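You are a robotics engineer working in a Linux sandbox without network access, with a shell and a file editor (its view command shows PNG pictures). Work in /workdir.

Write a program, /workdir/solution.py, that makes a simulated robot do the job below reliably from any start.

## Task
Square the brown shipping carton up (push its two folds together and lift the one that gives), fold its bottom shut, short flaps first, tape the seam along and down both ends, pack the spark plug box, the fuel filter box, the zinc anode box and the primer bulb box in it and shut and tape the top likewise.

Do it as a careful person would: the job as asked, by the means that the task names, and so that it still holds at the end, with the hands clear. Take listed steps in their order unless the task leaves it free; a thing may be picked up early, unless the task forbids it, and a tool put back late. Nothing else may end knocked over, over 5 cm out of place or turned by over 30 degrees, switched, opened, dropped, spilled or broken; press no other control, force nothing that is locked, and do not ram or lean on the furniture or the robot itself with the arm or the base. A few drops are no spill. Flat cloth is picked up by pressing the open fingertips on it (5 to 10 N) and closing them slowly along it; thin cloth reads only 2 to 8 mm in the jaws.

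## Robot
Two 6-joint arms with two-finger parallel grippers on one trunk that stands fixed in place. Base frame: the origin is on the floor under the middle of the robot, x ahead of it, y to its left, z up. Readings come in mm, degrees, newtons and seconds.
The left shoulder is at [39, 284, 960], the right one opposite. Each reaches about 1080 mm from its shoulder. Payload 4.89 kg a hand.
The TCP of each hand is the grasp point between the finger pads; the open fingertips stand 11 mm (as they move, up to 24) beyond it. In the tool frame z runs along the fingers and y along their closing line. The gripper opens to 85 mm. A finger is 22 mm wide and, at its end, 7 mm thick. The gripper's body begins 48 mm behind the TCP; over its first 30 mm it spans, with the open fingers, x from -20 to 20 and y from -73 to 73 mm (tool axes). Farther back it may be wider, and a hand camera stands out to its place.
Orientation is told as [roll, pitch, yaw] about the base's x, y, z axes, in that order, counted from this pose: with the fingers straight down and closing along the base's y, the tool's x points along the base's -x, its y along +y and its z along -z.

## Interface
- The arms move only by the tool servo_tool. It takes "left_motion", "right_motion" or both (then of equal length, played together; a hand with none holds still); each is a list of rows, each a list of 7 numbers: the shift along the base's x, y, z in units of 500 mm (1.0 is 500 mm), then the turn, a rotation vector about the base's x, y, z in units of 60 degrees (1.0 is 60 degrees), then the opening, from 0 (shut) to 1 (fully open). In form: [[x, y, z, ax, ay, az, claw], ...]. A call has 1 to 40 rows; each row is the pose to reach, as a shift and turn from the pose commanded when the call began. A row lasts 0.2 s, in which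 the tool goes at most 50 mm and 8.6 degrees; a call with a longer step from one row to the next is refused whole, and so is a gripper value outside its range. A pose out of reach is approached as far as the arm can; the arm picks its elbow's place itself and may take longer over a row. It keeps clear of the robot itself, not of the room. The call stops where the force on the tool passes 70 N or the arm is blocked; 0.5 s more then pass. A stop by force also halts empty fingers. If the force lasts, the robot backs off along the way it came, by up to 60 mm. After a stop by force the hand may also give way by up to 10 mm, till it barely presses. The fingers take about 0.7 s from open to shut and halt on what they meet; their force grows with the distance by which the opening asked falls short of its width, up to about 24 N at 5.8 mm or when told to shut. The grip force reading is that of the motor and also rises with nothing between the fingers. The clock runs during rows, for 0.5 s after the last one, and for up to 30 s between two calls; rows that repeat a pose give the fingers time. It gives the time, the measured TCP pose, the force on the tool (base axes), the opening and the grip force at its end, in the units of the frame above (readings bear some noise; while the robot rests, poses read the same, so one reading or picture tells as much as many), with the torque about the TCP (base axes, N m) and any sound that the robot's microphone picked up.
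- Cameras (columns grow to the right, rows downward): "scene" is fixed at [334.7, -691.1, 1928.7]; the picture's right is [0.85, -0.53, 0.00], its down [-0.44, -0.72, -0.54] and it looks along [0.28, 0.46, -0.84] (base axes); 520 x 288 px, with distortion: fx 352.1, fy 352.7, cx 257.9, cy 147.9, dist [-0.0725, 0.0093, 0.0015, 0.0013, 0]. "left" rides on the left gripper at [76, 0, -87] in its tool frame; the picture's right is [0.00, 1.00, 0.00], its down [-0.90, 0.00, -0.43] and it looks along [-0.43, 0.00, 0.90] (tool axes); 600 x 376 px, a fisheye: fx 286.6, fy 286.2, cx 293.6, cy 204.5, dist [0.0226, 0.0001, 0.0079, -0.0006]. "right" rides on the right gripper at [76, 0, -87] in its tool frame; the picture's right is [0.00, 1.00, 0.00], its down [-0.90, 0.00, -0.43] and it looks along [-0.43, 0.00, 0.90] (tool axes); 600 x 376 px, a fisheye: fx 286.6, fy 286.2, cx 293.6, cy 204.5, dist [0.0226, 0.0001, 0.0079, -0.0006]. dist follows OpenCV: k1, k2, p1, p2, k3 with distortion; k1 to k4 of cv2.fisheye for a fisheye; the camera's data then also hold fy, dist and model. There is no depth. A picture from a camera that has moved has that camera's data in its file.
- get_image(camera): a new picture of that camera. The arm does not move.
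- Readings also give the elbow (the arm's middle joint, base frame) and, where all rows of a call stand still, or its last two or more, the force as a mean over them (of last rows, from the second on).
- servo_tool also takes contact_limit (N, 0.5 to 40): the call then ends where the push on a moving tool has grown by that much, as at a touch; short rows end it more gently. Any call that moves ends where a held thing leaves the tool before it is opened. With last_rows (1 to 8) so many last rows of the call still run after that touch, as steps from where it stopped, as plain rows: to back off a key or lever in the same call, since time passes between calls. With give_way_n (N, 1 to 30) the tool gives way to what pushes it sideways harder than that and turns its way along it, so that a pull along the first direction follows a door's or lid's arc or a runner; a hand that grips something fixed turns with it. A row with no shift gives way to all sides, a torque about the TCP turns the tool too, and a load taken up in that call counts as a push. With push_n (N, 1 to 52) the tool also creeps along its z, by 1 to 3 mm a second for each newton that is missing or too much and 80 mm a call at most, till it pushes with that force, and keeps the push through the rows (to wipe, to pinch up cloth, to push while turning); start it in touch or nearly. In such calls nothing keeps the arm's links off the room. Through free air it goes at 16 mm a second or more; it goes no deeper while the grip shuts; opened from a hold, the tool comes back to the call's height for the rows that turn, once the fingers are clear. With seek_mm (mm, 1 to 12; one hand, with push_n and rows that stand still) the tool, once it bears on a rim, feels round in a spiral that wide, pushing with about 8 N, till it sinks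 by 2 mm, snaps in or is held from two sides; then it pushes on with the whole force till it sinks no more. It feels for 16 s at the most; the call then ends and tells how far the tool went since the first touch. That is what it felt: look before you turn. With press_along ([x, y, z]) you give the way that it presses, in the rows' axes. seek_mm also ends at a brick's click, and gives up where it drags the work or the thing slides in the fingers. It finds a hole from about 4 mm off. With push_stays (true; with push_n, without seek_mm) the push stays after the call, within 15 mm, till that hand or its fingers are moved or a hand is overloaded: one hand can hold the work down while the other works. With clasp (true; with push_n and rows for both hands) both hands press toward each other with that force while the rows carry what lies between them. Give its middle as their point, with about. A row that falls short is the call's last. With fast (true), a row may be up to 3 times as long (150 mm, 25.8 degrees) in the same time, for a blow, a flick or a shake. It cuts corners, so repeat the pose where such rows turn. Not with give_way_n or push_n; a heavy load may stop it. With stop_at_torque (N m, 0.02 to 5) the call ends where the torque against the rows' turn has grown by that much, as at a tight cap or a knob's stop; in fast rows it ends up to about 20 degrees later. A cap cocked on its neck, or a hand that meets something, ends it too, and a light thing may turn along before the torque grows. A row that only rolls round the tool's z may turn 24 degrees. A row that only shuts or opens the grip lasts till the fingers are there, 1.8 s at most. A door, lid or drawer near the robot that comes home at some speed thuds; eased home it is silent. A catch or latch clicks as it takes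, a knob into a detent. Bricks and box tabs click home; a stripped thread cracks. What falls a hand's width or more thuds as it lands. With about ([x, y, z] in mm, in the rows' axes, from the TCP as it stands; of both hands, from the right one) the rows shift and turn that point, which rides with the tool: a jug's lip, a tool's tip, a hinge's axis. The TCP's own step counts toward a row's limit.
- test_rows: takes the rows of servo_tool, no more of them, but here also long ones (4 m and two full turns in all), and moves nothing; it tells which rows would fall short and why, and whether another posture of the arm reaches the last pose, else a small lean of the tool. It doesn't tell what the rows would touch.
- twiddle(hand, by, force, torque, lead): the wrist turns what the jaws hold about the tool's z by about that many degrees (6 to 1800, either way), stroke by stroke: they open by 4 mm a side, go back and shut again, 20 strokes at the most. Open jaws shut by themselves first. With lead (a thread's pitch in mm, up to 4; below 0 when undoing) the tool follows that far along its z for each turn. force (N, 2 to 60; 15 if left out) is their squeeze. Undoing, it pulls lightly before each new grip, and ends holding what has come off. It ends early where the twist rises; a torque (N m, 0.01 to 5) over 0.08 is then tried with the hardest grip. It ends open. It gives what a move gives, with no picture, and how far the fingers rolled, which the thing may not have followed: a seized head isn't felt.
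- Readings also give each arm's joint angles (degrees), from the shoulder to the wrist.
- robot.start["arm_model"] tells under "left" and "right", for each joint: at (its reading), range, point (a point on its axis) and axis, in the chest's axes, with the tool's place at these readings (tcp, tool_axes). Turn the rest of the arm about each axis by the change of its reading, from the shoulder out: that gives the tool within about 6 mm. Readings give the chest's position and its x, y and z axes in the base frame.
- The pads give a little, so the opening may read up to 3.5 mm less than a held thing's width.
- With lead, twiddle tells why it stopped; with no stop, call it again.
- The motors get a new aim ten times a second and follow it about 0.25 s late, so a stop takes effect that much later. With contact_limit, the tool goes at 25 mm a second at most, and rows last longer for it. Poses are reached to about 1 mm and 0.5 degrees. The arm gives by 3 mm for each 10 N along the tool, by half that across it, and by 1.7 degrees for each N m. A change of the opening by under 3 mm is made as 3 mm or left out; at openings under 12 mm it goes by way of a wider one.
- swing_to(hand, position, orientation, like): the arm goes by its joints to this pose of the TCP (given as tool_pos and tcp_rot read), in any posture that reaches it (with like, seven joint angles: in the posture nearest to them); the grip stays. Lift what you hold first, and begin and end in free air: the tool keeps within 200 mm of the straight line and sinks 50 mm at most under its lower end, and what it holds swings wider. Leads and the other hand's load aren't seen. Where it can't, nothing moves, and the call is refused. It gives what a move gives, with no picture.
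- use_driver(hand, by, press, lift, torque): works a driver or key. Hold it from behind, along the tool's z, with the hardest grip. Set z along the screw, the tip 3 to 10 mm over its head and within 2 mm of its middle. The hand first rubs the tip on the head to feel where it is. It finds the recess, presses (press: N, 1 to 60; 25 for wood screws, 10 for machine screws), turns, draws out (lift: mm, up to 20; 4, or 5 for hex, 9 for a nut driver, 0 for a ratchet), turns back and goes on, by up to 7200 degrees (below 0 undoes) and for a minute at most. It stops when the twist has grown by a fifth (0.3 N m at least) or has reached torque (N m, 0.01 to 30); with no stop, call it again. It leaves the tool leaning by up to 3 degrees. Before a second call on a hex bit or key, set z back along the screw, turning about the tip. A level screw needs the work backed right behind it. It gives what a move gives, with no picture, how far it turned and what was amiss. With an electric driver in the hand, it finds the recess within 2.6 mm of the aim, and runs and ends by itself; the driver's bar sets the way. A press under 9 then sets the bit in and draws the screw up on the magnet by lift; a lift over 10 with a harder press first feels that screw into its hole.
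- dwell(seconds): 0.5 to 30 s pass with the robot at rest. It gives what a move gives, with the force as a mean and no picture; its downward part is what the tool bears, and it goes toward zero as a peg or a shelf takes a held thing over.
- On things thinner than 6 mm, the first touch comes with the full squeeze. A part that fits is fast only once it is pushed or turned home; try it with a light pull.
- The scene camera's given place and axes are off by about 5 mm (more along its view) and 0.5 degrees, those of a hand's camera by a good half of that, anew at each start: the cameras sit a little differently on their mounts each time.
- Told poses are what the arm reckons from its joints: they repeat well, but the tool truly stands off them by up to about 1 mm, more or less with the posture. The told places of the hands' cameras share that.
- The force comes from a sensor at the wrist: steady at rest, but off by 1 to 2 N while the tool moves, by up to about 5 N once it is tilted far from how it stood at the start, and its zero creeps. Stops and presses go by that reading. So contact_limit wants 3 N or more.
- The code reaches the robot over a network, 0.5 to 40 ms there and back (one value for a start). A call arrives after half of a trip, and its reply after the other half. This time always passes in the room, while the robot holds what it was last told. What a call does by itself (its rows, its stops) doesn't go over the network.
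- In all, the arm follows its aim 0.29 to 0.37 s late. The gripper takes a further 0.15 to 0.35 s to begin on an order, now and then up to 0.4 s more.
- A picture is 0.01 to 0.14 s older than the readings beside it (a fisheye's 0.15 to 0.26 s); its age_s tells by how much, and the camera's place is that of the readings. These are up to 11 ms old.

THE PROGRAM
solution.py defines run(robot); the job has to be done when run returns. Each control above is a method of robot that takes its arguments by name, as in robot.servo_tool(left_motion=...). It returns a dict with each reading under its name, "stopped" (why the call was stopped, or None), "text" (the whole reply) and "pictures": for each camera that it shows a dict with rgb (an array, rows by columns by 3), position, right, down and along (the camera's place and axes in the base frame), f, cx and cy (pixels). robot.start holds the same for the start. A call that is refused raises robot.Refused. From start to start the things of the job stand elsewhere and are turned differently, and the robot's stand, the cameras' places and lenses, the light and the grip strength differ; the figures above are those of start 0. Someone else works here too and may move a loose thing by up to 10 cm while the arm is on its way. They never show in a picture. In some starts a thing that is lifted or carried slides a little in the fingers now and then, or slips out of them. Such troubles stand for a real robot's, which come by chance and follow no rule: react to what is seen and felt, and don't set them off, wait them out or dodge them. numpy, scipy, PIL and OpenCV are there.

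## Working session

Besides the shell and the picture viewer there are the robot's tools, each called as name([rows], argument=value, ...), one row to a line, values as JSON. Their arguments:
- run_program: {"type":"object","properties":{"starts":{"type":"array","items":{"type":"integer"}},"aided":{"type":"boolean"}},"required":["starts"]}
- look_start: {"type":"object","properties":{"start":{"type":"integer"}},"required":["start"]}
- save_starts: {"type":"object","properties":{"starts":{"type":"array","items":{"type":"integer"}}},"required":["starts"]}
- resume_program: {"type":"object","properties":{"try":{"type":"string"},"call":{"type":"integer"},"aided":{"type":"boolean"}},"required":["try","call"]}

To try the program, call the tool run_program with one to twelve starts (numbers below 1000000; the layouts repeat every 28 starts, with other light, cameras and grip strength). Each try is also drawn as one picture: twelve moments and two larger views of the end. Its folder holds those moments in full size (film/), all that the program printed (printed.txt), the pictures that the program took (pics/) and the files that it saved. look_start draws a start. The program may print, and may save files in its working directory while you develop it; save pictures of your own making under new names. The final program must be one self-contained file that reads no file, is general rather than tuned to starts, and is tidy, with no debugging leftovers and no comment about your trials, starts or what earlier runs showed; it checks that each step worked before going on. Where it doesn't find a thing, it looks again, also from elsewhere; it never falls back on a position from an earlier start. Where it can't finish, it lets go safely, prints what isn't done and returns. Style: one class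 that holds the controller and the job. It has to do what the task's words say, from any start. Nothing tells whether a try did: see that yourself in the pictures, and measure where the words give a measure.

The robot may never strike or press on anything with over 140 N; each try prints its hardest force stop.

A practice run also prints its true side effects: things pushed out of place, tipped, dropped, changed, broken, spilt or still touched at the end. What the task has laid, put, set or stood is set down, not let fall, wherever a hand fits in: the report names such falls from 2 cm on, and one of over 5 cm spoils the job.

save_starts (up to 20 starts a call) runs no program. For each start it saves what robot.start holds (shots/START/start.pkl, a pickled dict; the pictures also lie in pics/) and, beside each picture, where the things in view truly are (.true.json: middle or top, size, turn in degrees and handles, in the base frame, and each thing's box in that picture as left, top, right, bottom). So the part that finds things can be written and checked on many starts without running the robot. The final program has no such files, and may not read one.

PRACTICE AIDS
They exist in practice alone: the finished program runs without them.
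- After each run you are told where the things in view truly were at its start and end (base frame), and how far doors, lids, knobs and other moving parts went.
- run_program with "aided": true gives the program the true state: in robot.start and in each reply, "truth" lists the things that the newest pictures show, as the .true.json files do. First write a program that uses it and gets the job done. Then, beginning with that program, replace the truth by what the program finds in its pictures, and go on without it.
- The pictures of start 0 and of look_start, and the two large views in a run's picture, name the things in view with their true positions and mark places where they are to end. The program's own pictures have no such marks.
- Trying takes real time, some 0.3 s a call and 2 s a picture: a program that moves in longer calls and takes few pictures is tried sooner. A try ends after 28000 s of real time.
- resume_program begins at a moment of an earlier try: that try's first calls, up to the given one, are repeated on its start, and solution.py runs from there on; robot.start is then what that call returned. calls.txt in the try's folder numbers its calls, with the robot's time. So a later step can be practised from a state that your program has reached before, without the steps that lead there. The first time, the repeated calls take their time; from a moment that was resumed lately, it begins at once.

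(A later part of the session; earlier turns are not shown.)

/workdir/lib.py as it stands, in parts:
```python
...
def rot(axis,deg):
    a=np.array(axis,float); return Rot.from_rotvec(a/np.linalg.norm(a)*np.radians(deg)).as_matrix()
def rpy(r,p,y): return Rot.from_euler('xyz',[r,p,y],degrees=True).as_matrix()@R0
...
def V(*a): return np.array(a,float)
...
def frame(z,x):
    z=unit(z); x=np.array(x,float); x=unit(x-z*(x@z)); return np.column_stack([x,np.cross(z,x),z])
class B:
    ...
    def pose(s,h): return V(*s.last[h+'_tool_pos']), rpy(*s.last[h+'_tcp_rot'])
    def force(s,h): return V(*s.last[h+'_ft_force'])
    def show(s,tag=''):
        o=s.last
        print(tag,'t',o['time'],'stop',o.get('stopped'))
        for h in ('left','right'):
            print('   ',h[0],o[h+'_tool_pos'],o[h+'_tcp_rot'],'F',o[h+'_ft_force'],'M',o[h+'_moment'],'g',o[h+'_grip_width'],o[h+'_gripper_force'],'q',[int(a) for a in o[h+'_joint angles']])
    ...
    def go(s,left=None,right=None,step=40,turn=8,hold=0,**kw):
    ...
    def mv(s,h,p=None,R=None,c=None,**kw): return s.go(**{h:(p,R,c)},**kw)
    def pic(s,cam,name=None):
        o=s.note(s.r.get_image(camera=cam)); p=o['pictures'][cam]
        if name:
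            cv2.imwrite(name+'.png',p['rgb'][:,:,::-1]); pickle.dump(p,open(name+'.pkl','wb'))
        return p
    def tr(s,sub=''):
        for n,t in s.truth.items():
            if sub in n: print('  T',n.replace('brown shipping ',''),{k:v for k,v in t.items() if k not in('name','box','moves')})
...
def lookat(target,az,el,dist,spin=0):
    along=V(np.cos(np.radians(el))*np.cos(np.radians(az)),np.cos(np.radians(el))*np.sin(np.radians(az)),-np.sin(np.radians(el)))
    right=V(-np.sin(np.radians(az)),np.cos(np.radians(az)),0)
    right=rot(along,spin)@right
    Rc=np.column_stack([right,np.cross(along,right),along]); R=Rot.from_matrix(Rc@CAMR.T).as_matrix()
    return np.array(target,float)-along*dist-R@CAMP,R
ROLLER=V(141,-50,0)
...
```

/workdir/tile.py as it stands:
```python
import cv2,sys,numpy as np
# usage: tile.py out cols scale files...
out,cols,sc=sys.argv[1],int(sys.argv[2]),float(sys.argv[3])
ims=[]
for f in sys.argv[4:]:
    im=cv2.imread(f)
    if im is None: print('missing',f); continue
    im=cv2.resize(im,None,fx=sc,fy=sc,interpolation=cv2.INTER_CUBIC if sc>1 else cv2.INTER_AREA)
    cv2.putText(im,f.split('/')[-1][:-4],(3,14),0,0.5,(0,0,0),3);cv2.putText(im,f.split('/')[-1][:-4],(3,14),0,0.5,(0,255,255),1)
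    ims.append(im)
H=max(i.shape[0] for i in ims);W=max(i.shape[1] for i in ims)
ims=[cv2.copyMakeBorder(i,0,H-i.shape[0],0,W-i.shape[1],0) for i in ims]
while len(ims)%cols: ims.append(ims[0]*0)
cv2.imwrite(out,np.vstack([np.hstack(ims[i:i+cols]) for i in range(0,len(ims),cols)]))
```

View /workdir/v/t.png

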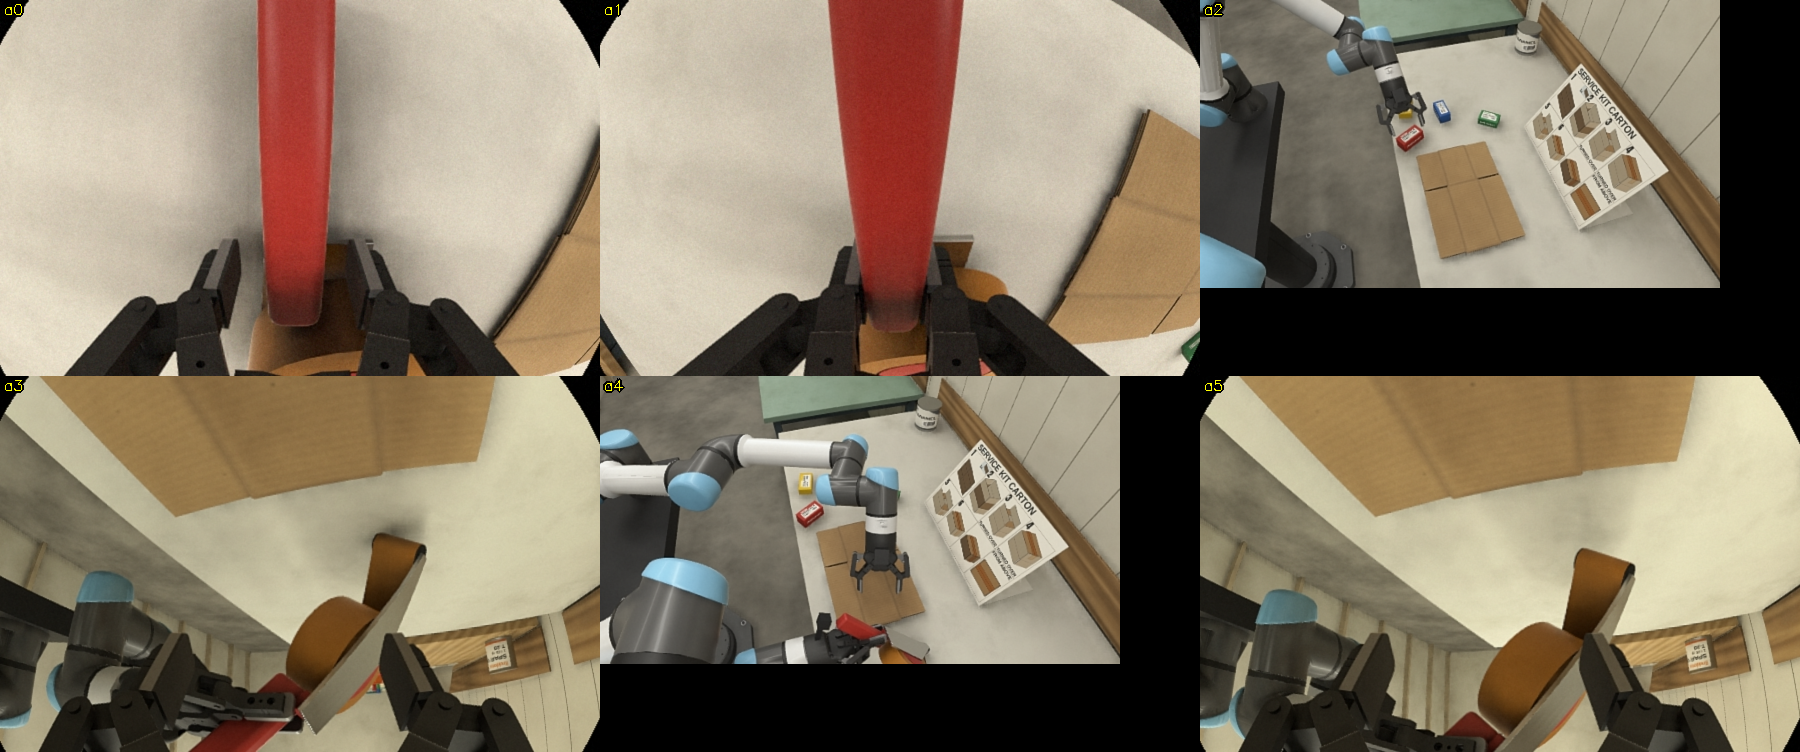

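```bash
cd /workdir && ls && cat base.py && cat kin.py && cat cam.py && cat show.sh
```

```text
base.py
cam.py
e1.py
kin.py
lib.py
mont.py
pics
runs
shots
show.sh
solution.py
start0
t1.py
tile.py
v
import numpy as np, cv2, json, pickle
from scipy.spatial.transform import Rotation as Rot
np.set_printoptions(precision=1, suppress=True, linewidth=200)
R0=np.diag([-1.,1.,-1.])
def rot(axis,deg):
    a=np.array(axis,float); return Rot.from_rotvec(a/np.linalg.norm(a)*np.radians(deg)).as_matrix()
def rpy(r,p,y): return Rot.from_euler('xyz',[r,p,y],degrees=True).as_matrix()@R0
def torpy(R): return Rot.from_matrix(R@R0.T).as_euler('xyz',degrees=True)
def V(*a): return np.array(a,float)
def unit(v): return np.array(v,float)/np.linalg.norm(v)
def frame(z,x):
    z=unit(z); x=np.array(x,float); x=unit(x-z*(x@z)); return np.column_stack([x,np.cross(z,x),z])
class B:
    def __init__(s,robot):
        s.r=robot; s.last=robot.start; s.cmd={}; s.claw={}; s.truth={}; s.n=0
        for h in ('left','right'):
            s.cmd[h]=s.pose(h); s.claw[h]=min(1,s.last[h+'_grip_width']/85)
        s.note(robot.start)
    def note(s,o):
        s.last={**s.last,**o}
        t=o.get('truth')
        if t:
            for x in (t['things'] if isinstance(t,dict) else t): s.truth[x['name']]=x
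        return o
    def pose(s,h): return V(*s.last[h+'_tool_pos']), rpy(*s.last[h+'_tcp_rot'])
    def force(s,h): return V(*s.last[h+'_ft_force'])
    def show(s,tag=''):
        o=s.last
        print(tag,'t',o['time'],'stop',o.get('stopped'))
        for h in ('left','right'):
            print('   ',h[0],o[h+'_tool_pos'],o[h+'_tcp_rot'],'F',o[h+'_ft_force'],'M',o[h+'_moment'],'g',o[h+'_grip_width'],o[h+'_gripper_force'],'q',[int(a) for a in o[h+'_joint angles']])
    def play(s,paths,**kw):
        n=max(len(p) for p in paths.values())
        paths={h:list(p)+[p[-1]]*(n-len(p)) for h,p in paths.items()}
        for i in range(0,n,40):
            a={}
            for h,p in paths.items():
                p0,r0=s.cmd[h]
                a[h+'_motion']=[[*((q-p0)/500).tolist(),*(Rot.from_matrix(R@r0.T).as_rotvec(degrees=True)/60).tolist(),float(c)] for q,R,c in p[i:i+40]]
            o=s.note(s.r.servo_tool(**a,**kw))
            for h,p in paths.items():
                q,R,c=p[i:i+40][-1]; s.claw[h]=c
                s.cmd[h]=s.pose(h) if o['stopped'] else (q,R)
                if not o['stopped'] and np.linalg.norm(s.pose(h)[0]-q)>12+0.6*np.linalg.norm(s.force(h)):
                    print('SHORT',h,q,s.pose(h)[0]); s.cmd[h]=s.pose(h)
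            extra=[l for l in o['text'].split('\n') if not l.startswith(('time','left','right','chest','stopped in row'))]
            if extra: print('   NOTE',extra)
            if o['stopped']:
                
                if 'as much as was asked' not in o['stopped']: print('STOPPED',o['stopped'][:150])
                break
        return o
    def go(s,left=None,right=None,step=40,turn=8,hold=0,**kw):
        goals={h:g for h,g in (('left',left),('right',right)) if g is not None}
        n=1; G={}
        for h,g in goals.items():
            g=list(g)+[None]*(3-len(g))
            p=s.cmd[h][0] if g[0] is None else np.array(g[0],float); R=s.cmd[h][1] if g[1] is None else g[1]; c=s.claw[h] if g[2] is None else g[2]
            rv=Rot.from_matrix(R@s.cmd[h][1].T).as_rotvec()
            n=max(n,int(np.ceil(np.linalg.norm(p-s.cmd[h][0])/step)),int(np.ceil(np.degrees(np.linalg.norm(rv))/turn)))
            G[h]=(p,rv,c)
        P={}
        for h,(p,rv,c) in G.items():
            p0,r0=s.cmd[h]
            P[h]=[(p0+(p-p0)*k/n,Rot.from_rotvec(rv*k/n).as_matrix()@r0,c) for k in range(1,n+1)]
            P[h]+=[P[h][-1]]*hold
        return s.play(P,**kw)
    def mv(s,h,p=None,R=None,c=None,**kw): return s.go(**{h:(p,R,c)},**kw)
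    def pic(s,cam,name=None):
        o=s.note(s.r.get_image(camera=cam)); p=o['pictures'][cam]
        if name:
            cv2.imwrite(name+'.png',p['rgb'][:,:,::-1]); pickle.dump(p,open(name+'.pkl','wb'))
        return p
    def tr(s,sub=''):
        for n,t in s.truth.items():
            if sub in n: print('  T',n.replace('brown shipping ',''),{k:v for k,v in t.items() if k not in('name','box','moves')})
    def ang(s):
        g=lambda n: f"{s.truth['brown shipping carton '+n]['now']:.0f}" if 'brown shipping carton '+n in s.truth else '-'
        return 'W '+g('left wall')+' B(l,r,f,b) '+','.join(g(a+' bottom flap') for a in('left','right','front','back'))+' T '+','.join(g(a+' top flap') for a in('left','right','front','back'))
    def st(s,tag='',hs='LR'):
        o=s.last; c=s.truth.get('brown shipping carton',{})
        f=lambda v,k=0: ','.join(f'{a:.{k}f}' for a in v)
        print(tag,*[f"{h[0].upper()} {f(o[h+'_tool_pos'])} F {f(o[h+'_ft_force'],1)}" for h in('left','right') if h[0].upper() in hs],'|',f(c.get('centre',[])),c.get('yaw'),c.get('tilt'),s.ang())
class Arm:
    """Forward and inverse kinematics from the start's arm model."""
    def __init__(s,start,h):
        m=start['arm_model'][h]; idx=[0,1,3,4,5,6]
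        C=np.array(start['chest axes'],float).T; c=V(*start['chest position'])
        s.q0=V(*m['at'])[idx]; s.lim=np.array(m['range'],float)[idx]
        s.pt=np.array(m['point'],float)[idx]@C.T+c
        s.ax=np.array([unit(a) for a in np.array(m['axis'],float)[idx]@C.T])
        s.tcp=C@V(*m['tcp'])+c; s.R=Rot.from_matrix(C@np.array(m['tool_axes'],float).T).as_matrix()
    def fk(s,q):
        Rs=Rot.from_rotvec(s.ax*np.radians(q-s.q0)[:,None]).as_matrix()
        R=np.eye(3); t=np.zeros(3); P=[];A=[]
        for k in range(6):
            P.append(R@s.pt[k]+t); A.append(R@s.ax[k])
            t=t+R@(s.pt[k]-Rs[k]@s.pt[k]); R=R@Rs[k]
        return R@s.tcp+t,R@s.R,np.array(P),np.array(A)
    def ik(s,p,R,q,it=30):
        q=np.array(q,float)
        for _ in range(it):
            x,Q,P,A=s.fk(q)
            e=np.r_[p-x,300*Rot.from_matrix(R@Q.T).as_rotvec()]
            if np.linalg.norm(e)<0.3: return q,True
            J=np.vstack([np.cross(A,x-P).T,300*A.T])
            d=np.degrees(np.linalg.solve(J.T@J+25*np.eye(6),J.T@e))
            q=np.clip(q+d*min(1,20/np.abs(d).max()),s.lim[:,0],s.lim[:,1])
        return q,False
    def track(s,q,p,R,step=40,turn=10):
        x,Q,_,_=s.fk(q); rv=Rot.from_matrix(R@Q.T).as_rotvec()
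        n=max(1,int(np.ceil(max(np.linalg.norm(p-x)/step,np.degrees(np.linalg.norm(rv))/turn))))
        for k in range(1,n+1):
            q,ok=s.ik(x+(p-x)*k/n,Rot.from_rotvec(rv*k/n).as_matrix()@Q,q)
            if not ok: return q,False
        return q,True
CAMP=V(76,0,-87); CAMR=np.array([[0,1,0],[-.9026,0,-.4304],[-.4304,0,.9026]]).T
def lookat(target,az,el,dist,spin=0):
    along=V(np.cos(np.radians(el))*np.cos(np.radians(az)),np.cos(np.radians(el))*np.sin(np.radians(az)),-np.sin(np.radians(el)))
    right=V(-np.sin(np.radians(az)),np.cos(np.radians(az)),0)
    right=rot(along,spin)@right
    Rc=np.column_stack([right,np.cross(along,right),along]); R=Rot.from_matrix(Rc@CAMR.T).as_matrix()
    return np.array(target,float)-along*dist-R@CAMP,R
ROLLER=V(141,-50,0)
class Cam:
    def __init__(s,p):
        s.rgb=p['rgb']; s.pos=V(*p['position']); s.R=np.array([p['right'],p['down'],p['along']],float)
        s.f=V(p['f'],p.get('fy',p['f'])); s.c=V(p['cx'],p['cy']); s.k=V(*p['dist']); s.fish=p['model']=='fisheye'
        s.K=np.array([[s.f[0],0,s.c[0]],[0,s.f[1],s.c[1]],[0,0,1]])
    def px(s,P):
        X=(np.asarray(P,float)-s.pos)@s.R.T; k=s.k
        if s.fish:
            r=np.hypot(X[...,0],X[...,1])+1e-9; t=np.arctan2(r,X[...,2]); t2=t*t
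            d=t*(1+t2*(k[0]+t2*(k[1]+t2*(k[2]+t2*k[3]))))
            return X[...,:2]*(d/r)[...,None]*s.f+s.c
        x=X[...,0]/X[...,2]; y=X[...,1]/X[...,2]; r2=np.minimum(x*x+y*y,2); g=1+r2*(k[0]+r2*(k[1]+r2*k[4]))
        return np.stack([x*g+2*k[2]*x*y+k[3]*(r2+2*x*x),y*g+k[2]*(r2+2*y*y)+2*k[3]*x*y],-1)*s.f+s.c
    def ray(s,uv):
        uv=np.asarray(uv,float); a=uv.reshape(-1,1,2)
        n=(cv2.fisheye.undistortPoints(a,s.K,s.k) if s.fish else cv2.undistortPoints(a,s.K,s.k)).reshape(-1,2)
        d=np.c_[n,np.ones(len(n))]@s.R
        return (d/np.linalg.norm(d,axis=1)[:,None]).reshape(uv.shape[:-1]+(3,))
    def hit(s,uv,z):
        d=s.ray(uv); return s.pos+d*((z-s.pos[2])/d[...,2])[...,None]
    def ortho(s,o,ex,ey,nx,ny,res=1):
        g=np.asarray(o,float)+np.arange(nx)[None,:,None]*res*np.asarray(ex,float)+np.arange(ny)[:,None,None]*res*np.asarray(ey,float)
        m=s.px(g).astype(np.float32)
        return cv2.remap(s.rgb,m[...,0],m[...,1],cv2.INTER_CUBIC)
#!/bin/bash
# show.sh cols scale files...
d=$(ls -d /workdir/runs/* | tail -1); cd $d; echo $d; date; c=$1; s=$2; shift; shift; python3 /workdir/tile.py /workdir/v/t.png $c $s $@
```

```bash
cd /workdir && cat e1.py && ls runs && cat runs/016*/printed.txt | head -60
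```

```text
def run(robot):
    b=B(robot); ez=V(0,0,1)
    G=rot(ez,10); gc=V(794,-456,769)
    gp=V(-38,-18,0)
    Rg=G@R0
    b.go(left=([640,60,900],rpy(0,-40,-80)),right=(gc+G@gp+ez*90,Rg,0.6))
    b.mv('right',gc+G@gp+ez*4,hold=2); b.pic('right','a0'); f0=b.force('right'); m0=V(*b.last['right_moment'])
    b.mv('right',c=0,hold=3); print('grip',b.last['right_grip_width'],b.last['right_gripper_force'])
    p,R=b.cmd['right']; Rrel=R.T@G; prel=R.T@(gc+G@ROLLER-p)
    b.mv('right',p+ez*60,step=15,hold=4); print('weight',b.force('right')-f0,V(*b.last['right_moment'])*100-m0*100); b.pic('right','a1'); b.tr('gun')
    def gun(roller,th):
        t=np.radians(th); n=V(0,0,-1); m=V(0,1,0)
        u=n*np.cos(t)+m*np.sin(t); v=n*np.sin(t)-m*np.cos(t)
        Gm=np.column_stack([u,v,np.cross(u,v)]); R=Gm@Rrel.T
        return (np.array(roller,float)-R@prel,R)
    b.mv('right',V(700,-520,1050))
    b.mv('right',*gun([720,-560,830],-25),hold=3); b.pic('scene','a2'); b.tr('gun'); b.show()
    f0=b.force('right')
    b.mv('right',*gun([720,-560,765],-25))
    b.mv('right',*gun([720,-560,740],-25),contact_limit=4,step=3); p,R=b.pose('right'); r=p+R@prel; print('touch',r)
    z=r[2]
    def rep(tag):
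        p,R=b.pose('right'); g=b.truth.get('red tape gun',{})
        print(tag,p+R@prel,'F',b.force('right')-f0,'M',b.last['right_moment'],'w',b.last['right_grip_width'],g.get('centre'),g.get('yaw'),g.get('tilt'))
    b.mv('right',*gun([720,-560,z-3],-25),hold=3); rep('press')
    for y in (-550,-530,-500,-460,-420):
        b.mv('right',*gun([720,y,z-3],-25),step=10); rep(y)
    b.mv('left',*lookat([720,-470,770],-110,25,330))
    b.pic('left','a3'); b.pic('scene','a4')
    b.mv('right',*gun([720,-400,z+30],-25),step=10); rep('lift'); b.pic('left','a5')
    print(list(b.truth))
002_start1
004_start0
005_start20
006_start20
007_start20
008_start20
009_start20
010_start20
011_start20
012_start20
013_start20
014_start20
015_start20
016_start20
grip 22.0 27.1
weight [-0.3  0.  -2. ] [-14.  -8.   0.]
  T red tape gun {'centre': [798.0, -456.0, 816.0], 'size': [307.0, 125.0, 58.0], 'yaw': 10.0, 'tilt': 20, 'foot_top_z': [737.0, 895.0], 'handles': [[714.0, -488.0, 847.0]]}
  T red tape gun {'centre': [748.0, -547.0, 972.0], 'size': [307.0, 125.0, 58.0], 'yaw': -27.0, 'tilt': 125, 'foot_top_z': [822.0, 1123.0], 'handles': [[689.0, -502.0, 1031.0]]}
 t 18.3 stop None
    l [640.0, 61.1, 900.1] [0.2, -40.1, -80.0] F [1.1, -1.0, -0.4] M [0.05, 0.16, -0.14] g 85.0 0.1 q [7, 27, 0, 106, 148, 52, -67]
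    r [716.4, -513.4, 1005.4] [89.9, 65.3, -90.2] F [-0.4, 0.1, -6.7] M [0.26, -0.25, -0.02] g 22.0 26.7 q [-31, 41, 0, 120, 251, 59, 155]
touch [ 720.3 -559.9  739.6]
press [ 721.9 -560.3  737.5] F [-0.3 -0.1  2.4] M [0.18, -0.55, 0.01] w 22.0 [749.0, -547.0, 881.0] -27.0 126
-550 [ 721.1 -551.3  736.7] F [ 0.  -1.   2.6] M [0.1, -0.61, 0.02] w 22.0 [749.0, -538.0, 880.0] -27.0 126
-530 [ 719.7 -530.1  736.6] F [-0.9 -0.2  1.9] M [0.14, -0.58, -0.06] w 22.0 [748.0, -518.0, 880.0] -27.0 126
-500 [ 719.8 -499.9  736.6] F [-0.9 -0.1  2. ] M [0.15, -0.52, -0.07] w 22.0 [748.0, -487.0, 880.0] -27.0 126
-460 [ 719.8 -460.3  736.6] F [-0.9  0.4  1.7] M [0.17, -0.6, -0.1] w 22.0 [749.0, -448.0, 880.0] -26.0 126
-420 [ 719.4 -419.2  736.8] F [-0.5 -0.2  1.5] M [0.18, -0.47, -0.03] w 22.0 [748.0, -407.0, 880.0] -26.0 126
SHORT left [ 783.3 -296.1  890.7] [ 767.2 -257.9  891. ]
lift [ 719.5 -400.3  769.6] F [-0.8 -0.5  0.7] M [0.26, -0.2, 0.03] w 22.0 [749.0, -388.0, 913.0] -27.0 126
['brown shipping carton', 'spark plug box', 'brown shipping carton inside', 'fuel filter box', 'zinc anode box', 'primer bulb box', 'brown shipping carton back bottom flap', 'brown shipping carton back wall', 'brown shipping carton front bottom flap', 'brown shipping carton left bottom flap', 'brown shipping carton back top flap', 'brown shipping carton left wall', 'red tape gun', 'brown shipping carton front top flap', 'brown shipping carton left top flap', 'brown shipping carton right wall', 'brown shipping carton right bottom flap', 'brown shipping carton right top flap', 'carton leaflet']
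```

```bash
cd /workdir && ls runs/016_start20 runs/016_start20/film runs/016_start20/pics; ls v; cat shots/20/pics/000_scene.true.json | head -120
```

```text
runs/016_start20:
a0.pkl
a0.png
a1.pkl
a1.png
a2.pkl
a2.png
a3.pkl
a3.png
a4.pkl
a4.png
a5.pkl
a5.png
calls.txt
film
film.png
pics
printed.txt
solution.py

runs/016_start20/film:
00_0s.png
01_6s.png
02_6s.png
03_13s.png
04_18s.png
05_18s.png
06_18s.png
07_25s.png
08_30s.png
09_33s.png
10_33s.png
11_34s.png

runs/016_start20/pics:
000_left.json
000_left.png
000_right.json
000_right.png
000_scene.json
000_scene.png
004_right.json
004_right.png
007_right.json
007_right.png
012_scene.json
012_scene.png
024_left.json
024_left.png
025_scene.json
025_scene.png
027_left.json
027_left.png
m0.png
m14.png
s0.png
t.png
u.png
{"time_s": 0.0, "things": [{"name": "brown shipping carton", "centre": [775.0, -45.0, 742.0], "size": [220.0, 101.0, 4.0], "yaw": -90.0, "tilt": 0, "foot_top_z": [740.0, 743.0]}, {"name": "spark plug box", "centre": [653.0, 298.0, 754.0], "size": [92.0, 50.0, 28.0], "yaw": 78.0, "tilt": 0, "foot_top_z": [740.0, 768.0], "box": [199, 97, 213, 118]}, {"name": "brown shipping carton inside", "top": [730.0, -45.0, 818.0], "size": [208.0, 138.0], "yaw": -90.0}, {"name": "fuel filter box", "centre": [782.0, 233.0, 760.0], "size": [80.0, 42.0, 40.0], "yaw": -82.0, "tilt": 0, "foot_top_z": [740.0, 780.0], "box": [233, 100, 251, 124]}, {"name": "zinc anode box", "centre": [946.0, 152.0, 755.0], "size": [75.0, 48.0, 30.0], "yaw": -36.0, "tilt": 0, "foot_top_z": [740.0, 770.0], "box": [278, 110, 301, 128]}, {"name": "primer bulb box", "centre": [643.0, 135.0, 761.0], "size": [90.0, 45.0, 42.0], "yaw": 31.0, "tilt": 0, "foot_top_z": [740.0, 782.0], "box": [205, 125, 224, 149]}, {"name": "brown shipping carton back bottom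 flap", "centre": [686.0, -195.0, 751.0], "handles": [[656.0, -231.0, 751.0]], "moves": "turns", "axis": [0.0, -1.0, 0.0], "pivot": [724.0, -195.0, 751.0], "now": 0.0, "shut_open": [90.0, 0.0], "box": [225, 187, 266, 259]}, {"name": "brown shipping carton back wall", "centre": [775.0, -195.0, 751.0], "moves": "turns", "axis": [-1.0, 0.0, 0.0], "pivot": [775.0, -305.0, 749.0], "now": 178.0, "shut_open": [90.0, 0.0], "box": [247, 178, 302, 253]}, {"name": "brown shipping carton front bottom flap", "centre": [686.0, -45.0, 742.0], "handles": [[656.0, -10.0, 742.0]], "moves": "turns", "axis": [0.0, 1.0, 0.0], "pivot": [724.0, -45.0, 742.0], "now": 0.0, "shut_open": [90.0, 0.0], "box": [220, 176, 247, 201]}, {"name": "brown shipping carton left bottom flap", "centre": [690.0, -10.0, 748.0], "handles": [[660.0, -34.0, 749.0]], "moves": "turns", "axis": [0.0, -1.0, 0.03], "pivot": [728.0, -10.0, 748.0], "now": 0.0, "shut_open": [90.0, 0.0], "box": [219, 151, 248, 191]}, {"name": "brown shipping carton back top flap", "centre": [864.0, -195.0, 751.0], "handles": [[894.0, -195.0, 751.0]], "moves": "turns", "axis": [0.0, 1.0, 0.0], "pivot": [826.0, -195.0, 751.0], "now": 0.0, "shut_open": [90.0, 0.0], "box": [278, 175, 326, 242]}, {"name": "brown shipping carton left wall", "centre": [775.0, -10.0, 748.0], "moves": "turns", "axis": [-1.0, 0.0, 0.0], "pivot": [775.0, -85.0, 749.0], "now": 2.0, "shut_open": [90.0, 0.0], "box": [238, 145, 277, 186]}, {"name": "red tape gun", "centre": [794.0, -456.0, 769.0], "size": [307.0, 125.0, 58.0], "yaw": 10.0, "tilt": 0, "foot_top_z": [740.0, 798.0], "handles": [[705.0, -490.0, 769.0]], "box": [291, 265, 377, 307]}, {"name": "brown shipping carton front top flap", "centre": [864.0, -45.0, 742.0], "handles": [[894.0, -45.0, 742.0]], "moves": "turns",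 "axis": [0.0, -1.0, 0.0], "pivot": [826.0, -45.0, 742.0], "now": 0.0, "shut_open": [90.0, 0.0], "box": [278, 142, 299, 179]}, {"name": "brown shipping carton left top flap", "centre": [860.0, -10.0, 748.0], "handles": [[890.0, -10.0, 748.0]], "moves": "turns", "axis": [0.0, 1.0, -0.03], "pivot": [822.0, -10.0, 748.0], "now": 0.0, "shut_open": [90.0, 0.0], "box": [264, 141, 298, 178]}]}
```

View /workdir/start0/pics/000_scene.png

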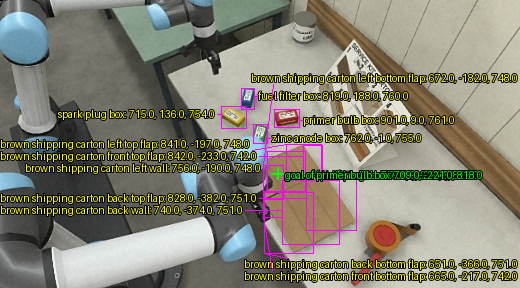

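```bash
cd /workdir && ./show.sh 2 1.4 a0.png a1.png a3.png a5.png
```

```text
/workdir/runs/016_start20
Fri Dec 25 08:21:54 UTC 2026
```

View /workdir/v/t.png

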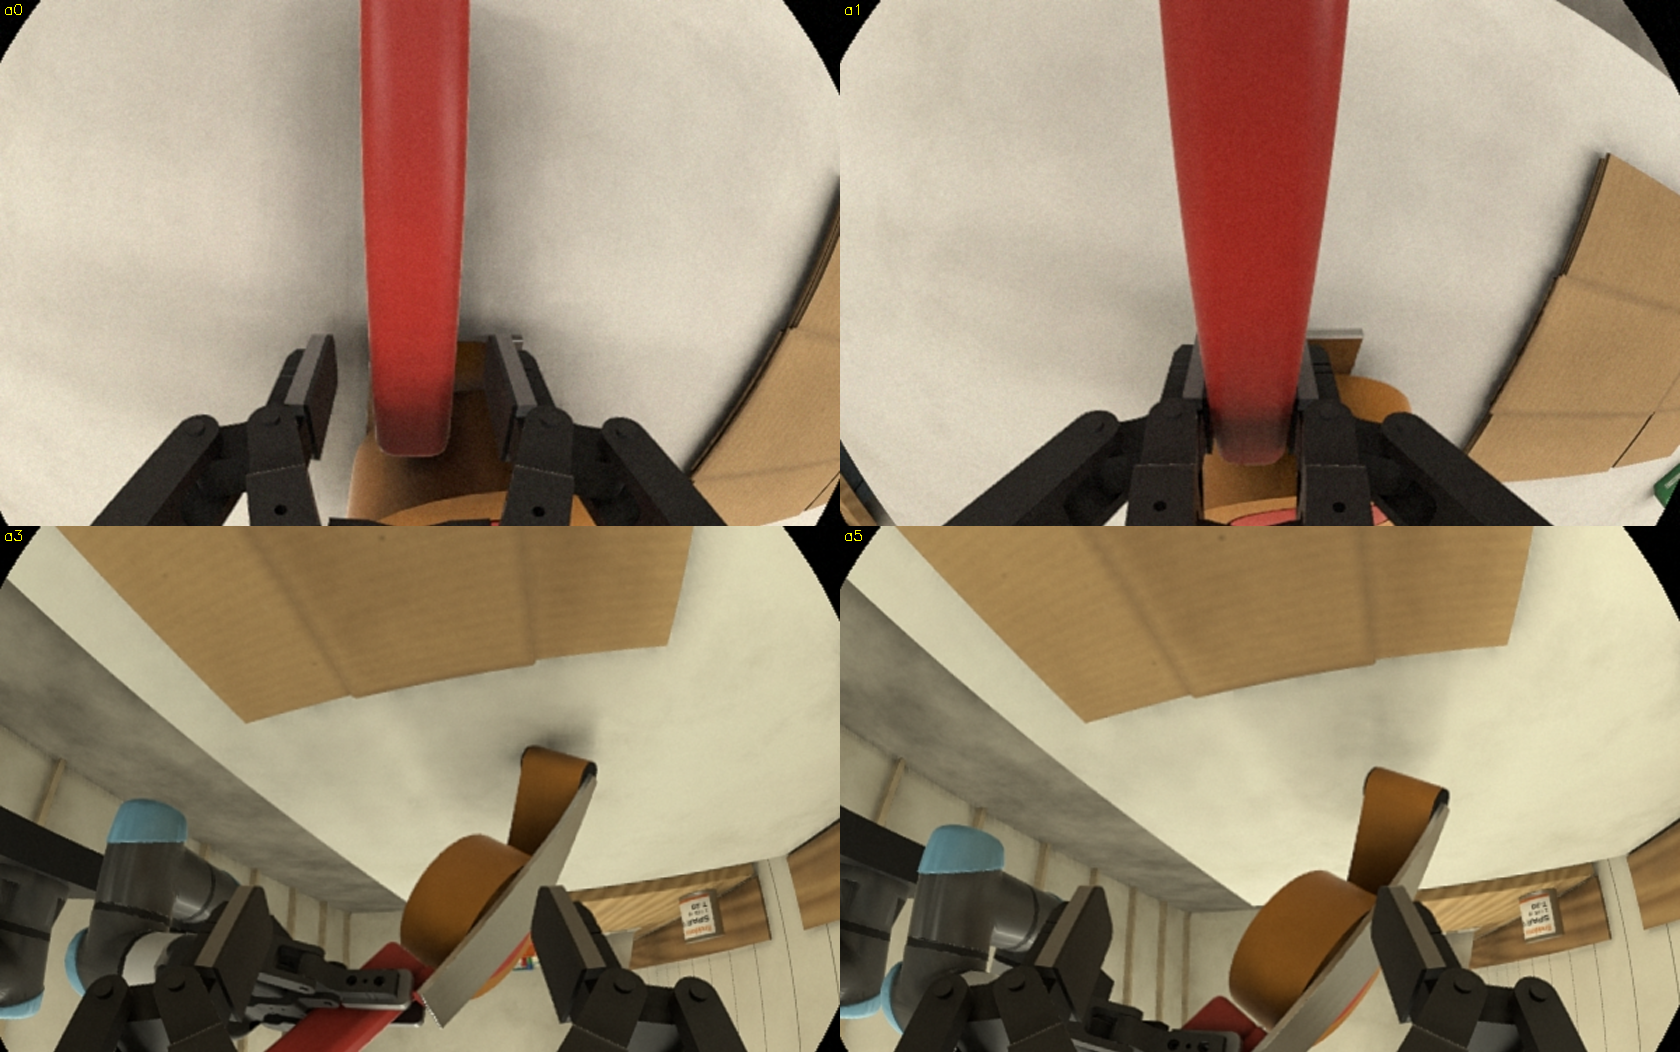

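```bash
cd /workdir && cat > e1.py <<'EOF'
def run(robot):
    b=B(robot); ez=V(0,0,1)
    G=rot(ez,10); gc=V(794,-456,769)
    gp=V(-55,-18,0); be=np.radians(45)
    u,v,w=G.T
    Rg=frame(u*np.sin(be)-w*np.cos(be),u*np.cos(be)+w*np.sin(be))
    b.go(left=([640,160,1000],rpy(0,0,0)),right=(gc+G@gp+ez*90,Rg,0.6))
    b.mv('right',gc+G@gp,hold=2); b.pic('right','a0'); f0=b.force('right'); m0=V(*b.last['right_moment'])
    b.mv('right',c=0,hold=3); print('grip',b.last['right_grip_width'],b.last['right_gripper_force'])
    p,R=b.cmd['right']; Rrel=R.T@G; prel=R.T@(gc+G@ROLLER-p)
    b.mv('right',p+ez*80,step=15,hold=4); print('weight',b.force('right')-f0,V(*b.last['right_moment'])*100-m0*100); b.pic('right','a1'); b.tr('gun')
    def gun(roller,th,az=150):
        t=np.radians(th); n=V(0,0,-1); m=rot(ez,az)@V(1,0,0)
        u=n*np.cos(t)+m*np.sin(t); v=n*np.sin(t)-m*np.cos(t)
        Gm=np.column_stack([u,v,np.cross(u,v)]); R=Gm@Rrel.T
        return (np.array(roller,float)-R@prel,R)
    m=rot(ez,150)@V(1,0,0); s0=V(860,-260,0)
    b.mv('right',V(700,-450,1000))
    b.mv('right',*gun(s0+ez*800,-20),hold=3); b.pic('scene','a2'); b.tr('gun'); b.show()
    b.mv('right',*gun(s0+ez*775,-20),hold=3); f0=b.force('right')
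    b.mv('right',*gun(s0+ez*745,-20),contact_limit=4,step=3); p,R=b.pose('right'); r=p+R@prel; print('touch',r)
    z=r[2]
    def rep(tag):
        p,R=b.pose('right'); g=b.truth.get('red tape gun',{})
        print(tag,p+R@prel,'F',b.force('right')-f0,'M',b.last['right_moment'],'w',b.last['right_grip_width'],g.get('centre'),g.get('yaw'),g.get('tilt'),b.truth['brown shipping carton']['centre'])
    for d in (3,6):
        b.mv('right',*gun(s0+ez*(z-d),-20),hold=3); rep('press')
    for y in (10,30,60,100,140):
        b.mv('right',*gun(s0+m*y+ez*(z-6),-20),step=10); rep(y)
    b.pic('right','a3')
    b.mv('left',*lookat(s0+m*100+ez*760,-70,35,330))
    b.pic('left','a4')
    b.mv('right',*gun(s0+m*150+ez*(z+25),-20),step=10); rep('lift'); b.pic('left','a5')
    b.mv('right',*gun(s0+m*150+ez*(z+25),55),step=10); rep('tilt'); b.pic('left','a6')
    b.mv('right',*gun(s0+m*180+ez*(z+60),55),step=10); rep('away'); b.pic('left','a7')
    print([n for n in b.truth if 'carton' not in n])
EOF
cat lib.py e1.py > solution.py
```

```text
(no output)
```

run_program(starts=[20], aided=true)

```text
start 20: the program crashed; ended at 16 s after 12 calls; force stops 0; side effects: kit tape gun is still touched; picture: runs/017_start20/film.png
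truly, at the start (base frame, mm): brown shipping carton middle [775.0, -45.0, 742.0], turned -90.0 degrees; spark plug box middle [653.0, 298.0, 754.0], turned 78.0 degrees; brown shipping carton inside top [730.0, -45.0, 818.0], turned -90.0 degrees; fuel filter box middle [782.0, 233.0, 760.0], turned -82.0 degrees; zinc anode box middle [946.0, 152.0, 755.0], turned -36.0 degrees; primer bulb box middle [643.0, 135.0, 761.0], turned 31.0 degrees; brown shipping carton back bottom flap middle [686.0, -195.0, 751.0], turned to 0.0 degrees (shut 90.0, open 0.0); brown shipping carton back wall middle [775.0, -195.0, 751.0], turned to 178.0 degrees (shut 90.0, open 0.0); brown shipping carton front bottom flap middle [686.0, -45.0, 742.0], turned to 0.0 degrees (shut 90.0, open 0.0); brown shipping carton left bottom flap middle [690.0, -10.0, 748.0], turned to 0.0 degrees (shut 90.0, open 0.0); brown shipping carton back top flap middle [864.0, -195.0, 751.0], turned to 0.0 degrees (shut 90.0, open 0.0); brown shipping carton left wall middle [775.0, -10.0, 748.0], turned to 2.0 degrees (shut 90.0, open 0.0); red tape gun middle [794.0, -456.0, 769.0], turned 10.0 degrees; brown shipping carton front top flap middle [864.0, -45.0, 742.0], turned to 0.0 degrees (shut 90.0, open 0.0); brown shipping carton left top flap middle [860.0, -10.0, 748.0], turned to 0.0 degrees (shut 90.0, open 0.0)
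truly, at the end (base frame, mm): brown shipping carton middle [775.0, -45.0, 742.0], turned -90.0 degrees; spark plug box middle [653.0, 298.0, 754.0], turned 78.0 degrees; brown shipping carton inside top [730.0, -45.0, 818.0], turned -90.0 degrees; fuel filter box middle [782.0, 233.0, 760.0], turned -82.0 degrees; zinc anode box middle [946.0, 152.0, 755.0], turned -36.0 degrees; primer bulb box middle [643.0, 135.0, 761.0], turned 31.0 degrees; red tape gun middle [775.0, -405.0, 996.0], turned -1.0 degrees; brown shipping carton left bottom flap middle [690.0, -10.0, 748.0], turned to 0.0 degrees (shut 90.0, open 0.0); brown shipping carton left wall middle [775.0, -10.0, 748.0], turned to 2.0 degrees (shut 90.0, open 0.0); brown shipping carton front bottom flap middle [686.0, -45.0, 742.0], turned to 0.0 degrees (shut 90.0, open 0.0); brown shipping carton back bottom flap middle [686.0, -195.0, 751.0], turned to 0.0 degrees (shut 90.0, open 0.0); brown shipping carton back wall middle [775.0, -195.0, 751.0], turned to 178.0 degrees (shut 90.0, open 0.0); brown shipping carton back top flap middle [864.0, -195.0, 751.0], turned to 0.0 degrees (shut 90.0, open 0.0); brown shipping carton left top flap middle [860.0, -10.0, 748.0], turned to 0.0 degrees (shut 90.0, open 0.0); brown shipping carton front top flap middle [864.0, -45.0, 742.0], turned to 0.0 degrees (shut 90.0, open 0.0)
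truly, parts that move: brown shipping carton back bottom flap turns from 90 (shut) to 0 (open) degrees: 0 at the start, 0 to 0 on the way, 0 at the end; brown shipping carton back wall turns from 90 (shut) to 0 (open) degrees: 178 at the start, 178 to 178 on the way, 178 at the end; brown shipping carton front bottom flap turns from 90 (shut) to 0 (open) degrees: 0 at the start, 0 to 0 on the way, 0 at the end; brown shipping carton left bottom flap turns from 90 (shut) to 0 (open) degrees: 0 at the start, 0 to 0 on the way, 0 at the end; brown shipping carton back top flap turns from 90 (shut) to 0 (open) degrees: 0 at the start, 0 to 0 on the way, 0 at the end; brown shipping carton left wall turns from 90 (shut) to 0 (open) degrees: 2 at the start, 2 to 2 on the way, 2 at the end; brown shipping carton front top flap turns from 90 (shut) to 0 (open) degrees: 0 at the start, 0 to 0 on the way, 0 at the end; brown shipping carton left top flap turns from 90 (shut) to 0 (open) degrees: 0 at the start, 0 to 0 on the way, 0 at the end
grip 22.0 26.7
weight [ 0.3  0.4 -4.4] [-18.  31.  -5.]
  T red tape gun {'centre': [794.0, -457.0, 848.0], 'size': [307.0, 125.0, 58.0], 'yaw': 10.0, 'tilt': 0, 'foot_top_z': [819.0, 878.0], 'handles': [[705.0, -490.0, 849.0]]}
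SHORT right [ 828.  -241.5  995.1] [ 719.1 -420.   998.9]
  T red tape gun {'centre': [775.0, -404.0, 998.0], 'size': [307.0, 125.0, 58.0], 'yaw': -1.0, 'tilt': 15, 'foot_top_z': [939.0, 1056.0], 'handles': [[681.0, -419.0, 1003.0]]}
 t 14.2 stop None
    l [639.8, 160.5, 999.7] [0.0, 0.0, 0.0] F [0.2, 0.0, -0.3] M [0.01, 0.03, 0.0] g 85.0 0.0 q [11, 20, 0, 87, 107, 90, 11]
    r [719.1, -420.0, 998.9] [-18.1, 37.9, 165.8] F [-1.7, 0.3, -5.5] M [-0.05, 0.0, -0.09] g 22.0 26.7 q [-19, 14, 0, 115, 166, 68, 175]
SHORT right [ 828.  -241.5  970.1] [ 719.3 -420.2  998.7]
SHORT right [ 778.9 -322.3  966.6] [ 719.9 -420.3  998.2]
Traceback (most recent call last):
  File "solution.py", line 169, in run
    b.mv('right',*gun(s0+ez*745,-20),contact_limit=4,step=3); p,R=b.pose('right'); r=p+R@prel; print('touch',r)
    ~~~~^^^^^^^^^^^^^^^^^^^^^^^^^^^^^^^^^^^^^^^^^^^^^^^^^^^^
  File "solution.py", line 68, in mv
    def mv(s,h,p=None,R=None,c=None,**kw): return s.go(**{h:(p,R,c)},**kw)
                                                  ~~~~^^^^^^^^^^^^^^^^^^^^
  File "solution.py", line 67, in go
    return s.play(P,**kw)
           ~~~~~~^^^^^^^^
  File "solution.py", line 40, in play
    o=s.note(s.r.servo_tool(**a,**kw))
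             ~~~~~~~~~~~~~~^^^^^^^^^^
Refused: row 1 steps farther than a row can; nothing moved
```

```bash
cd /workdir && ls runs/017_start20/film && ./show.sh 2 1.4 a0.png a1.png a2.png film/11*
```

```text
00_0s.png
01_0s.png
02_5s.png
03_5s.png
04_5s.png
05_11s.png
06_11s.png
07_14s.png
08_14s.png
09_14s.png
10_16s.png
11_16s.png
/workdir/runs/017_start20
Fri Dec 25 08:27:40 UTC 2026
```

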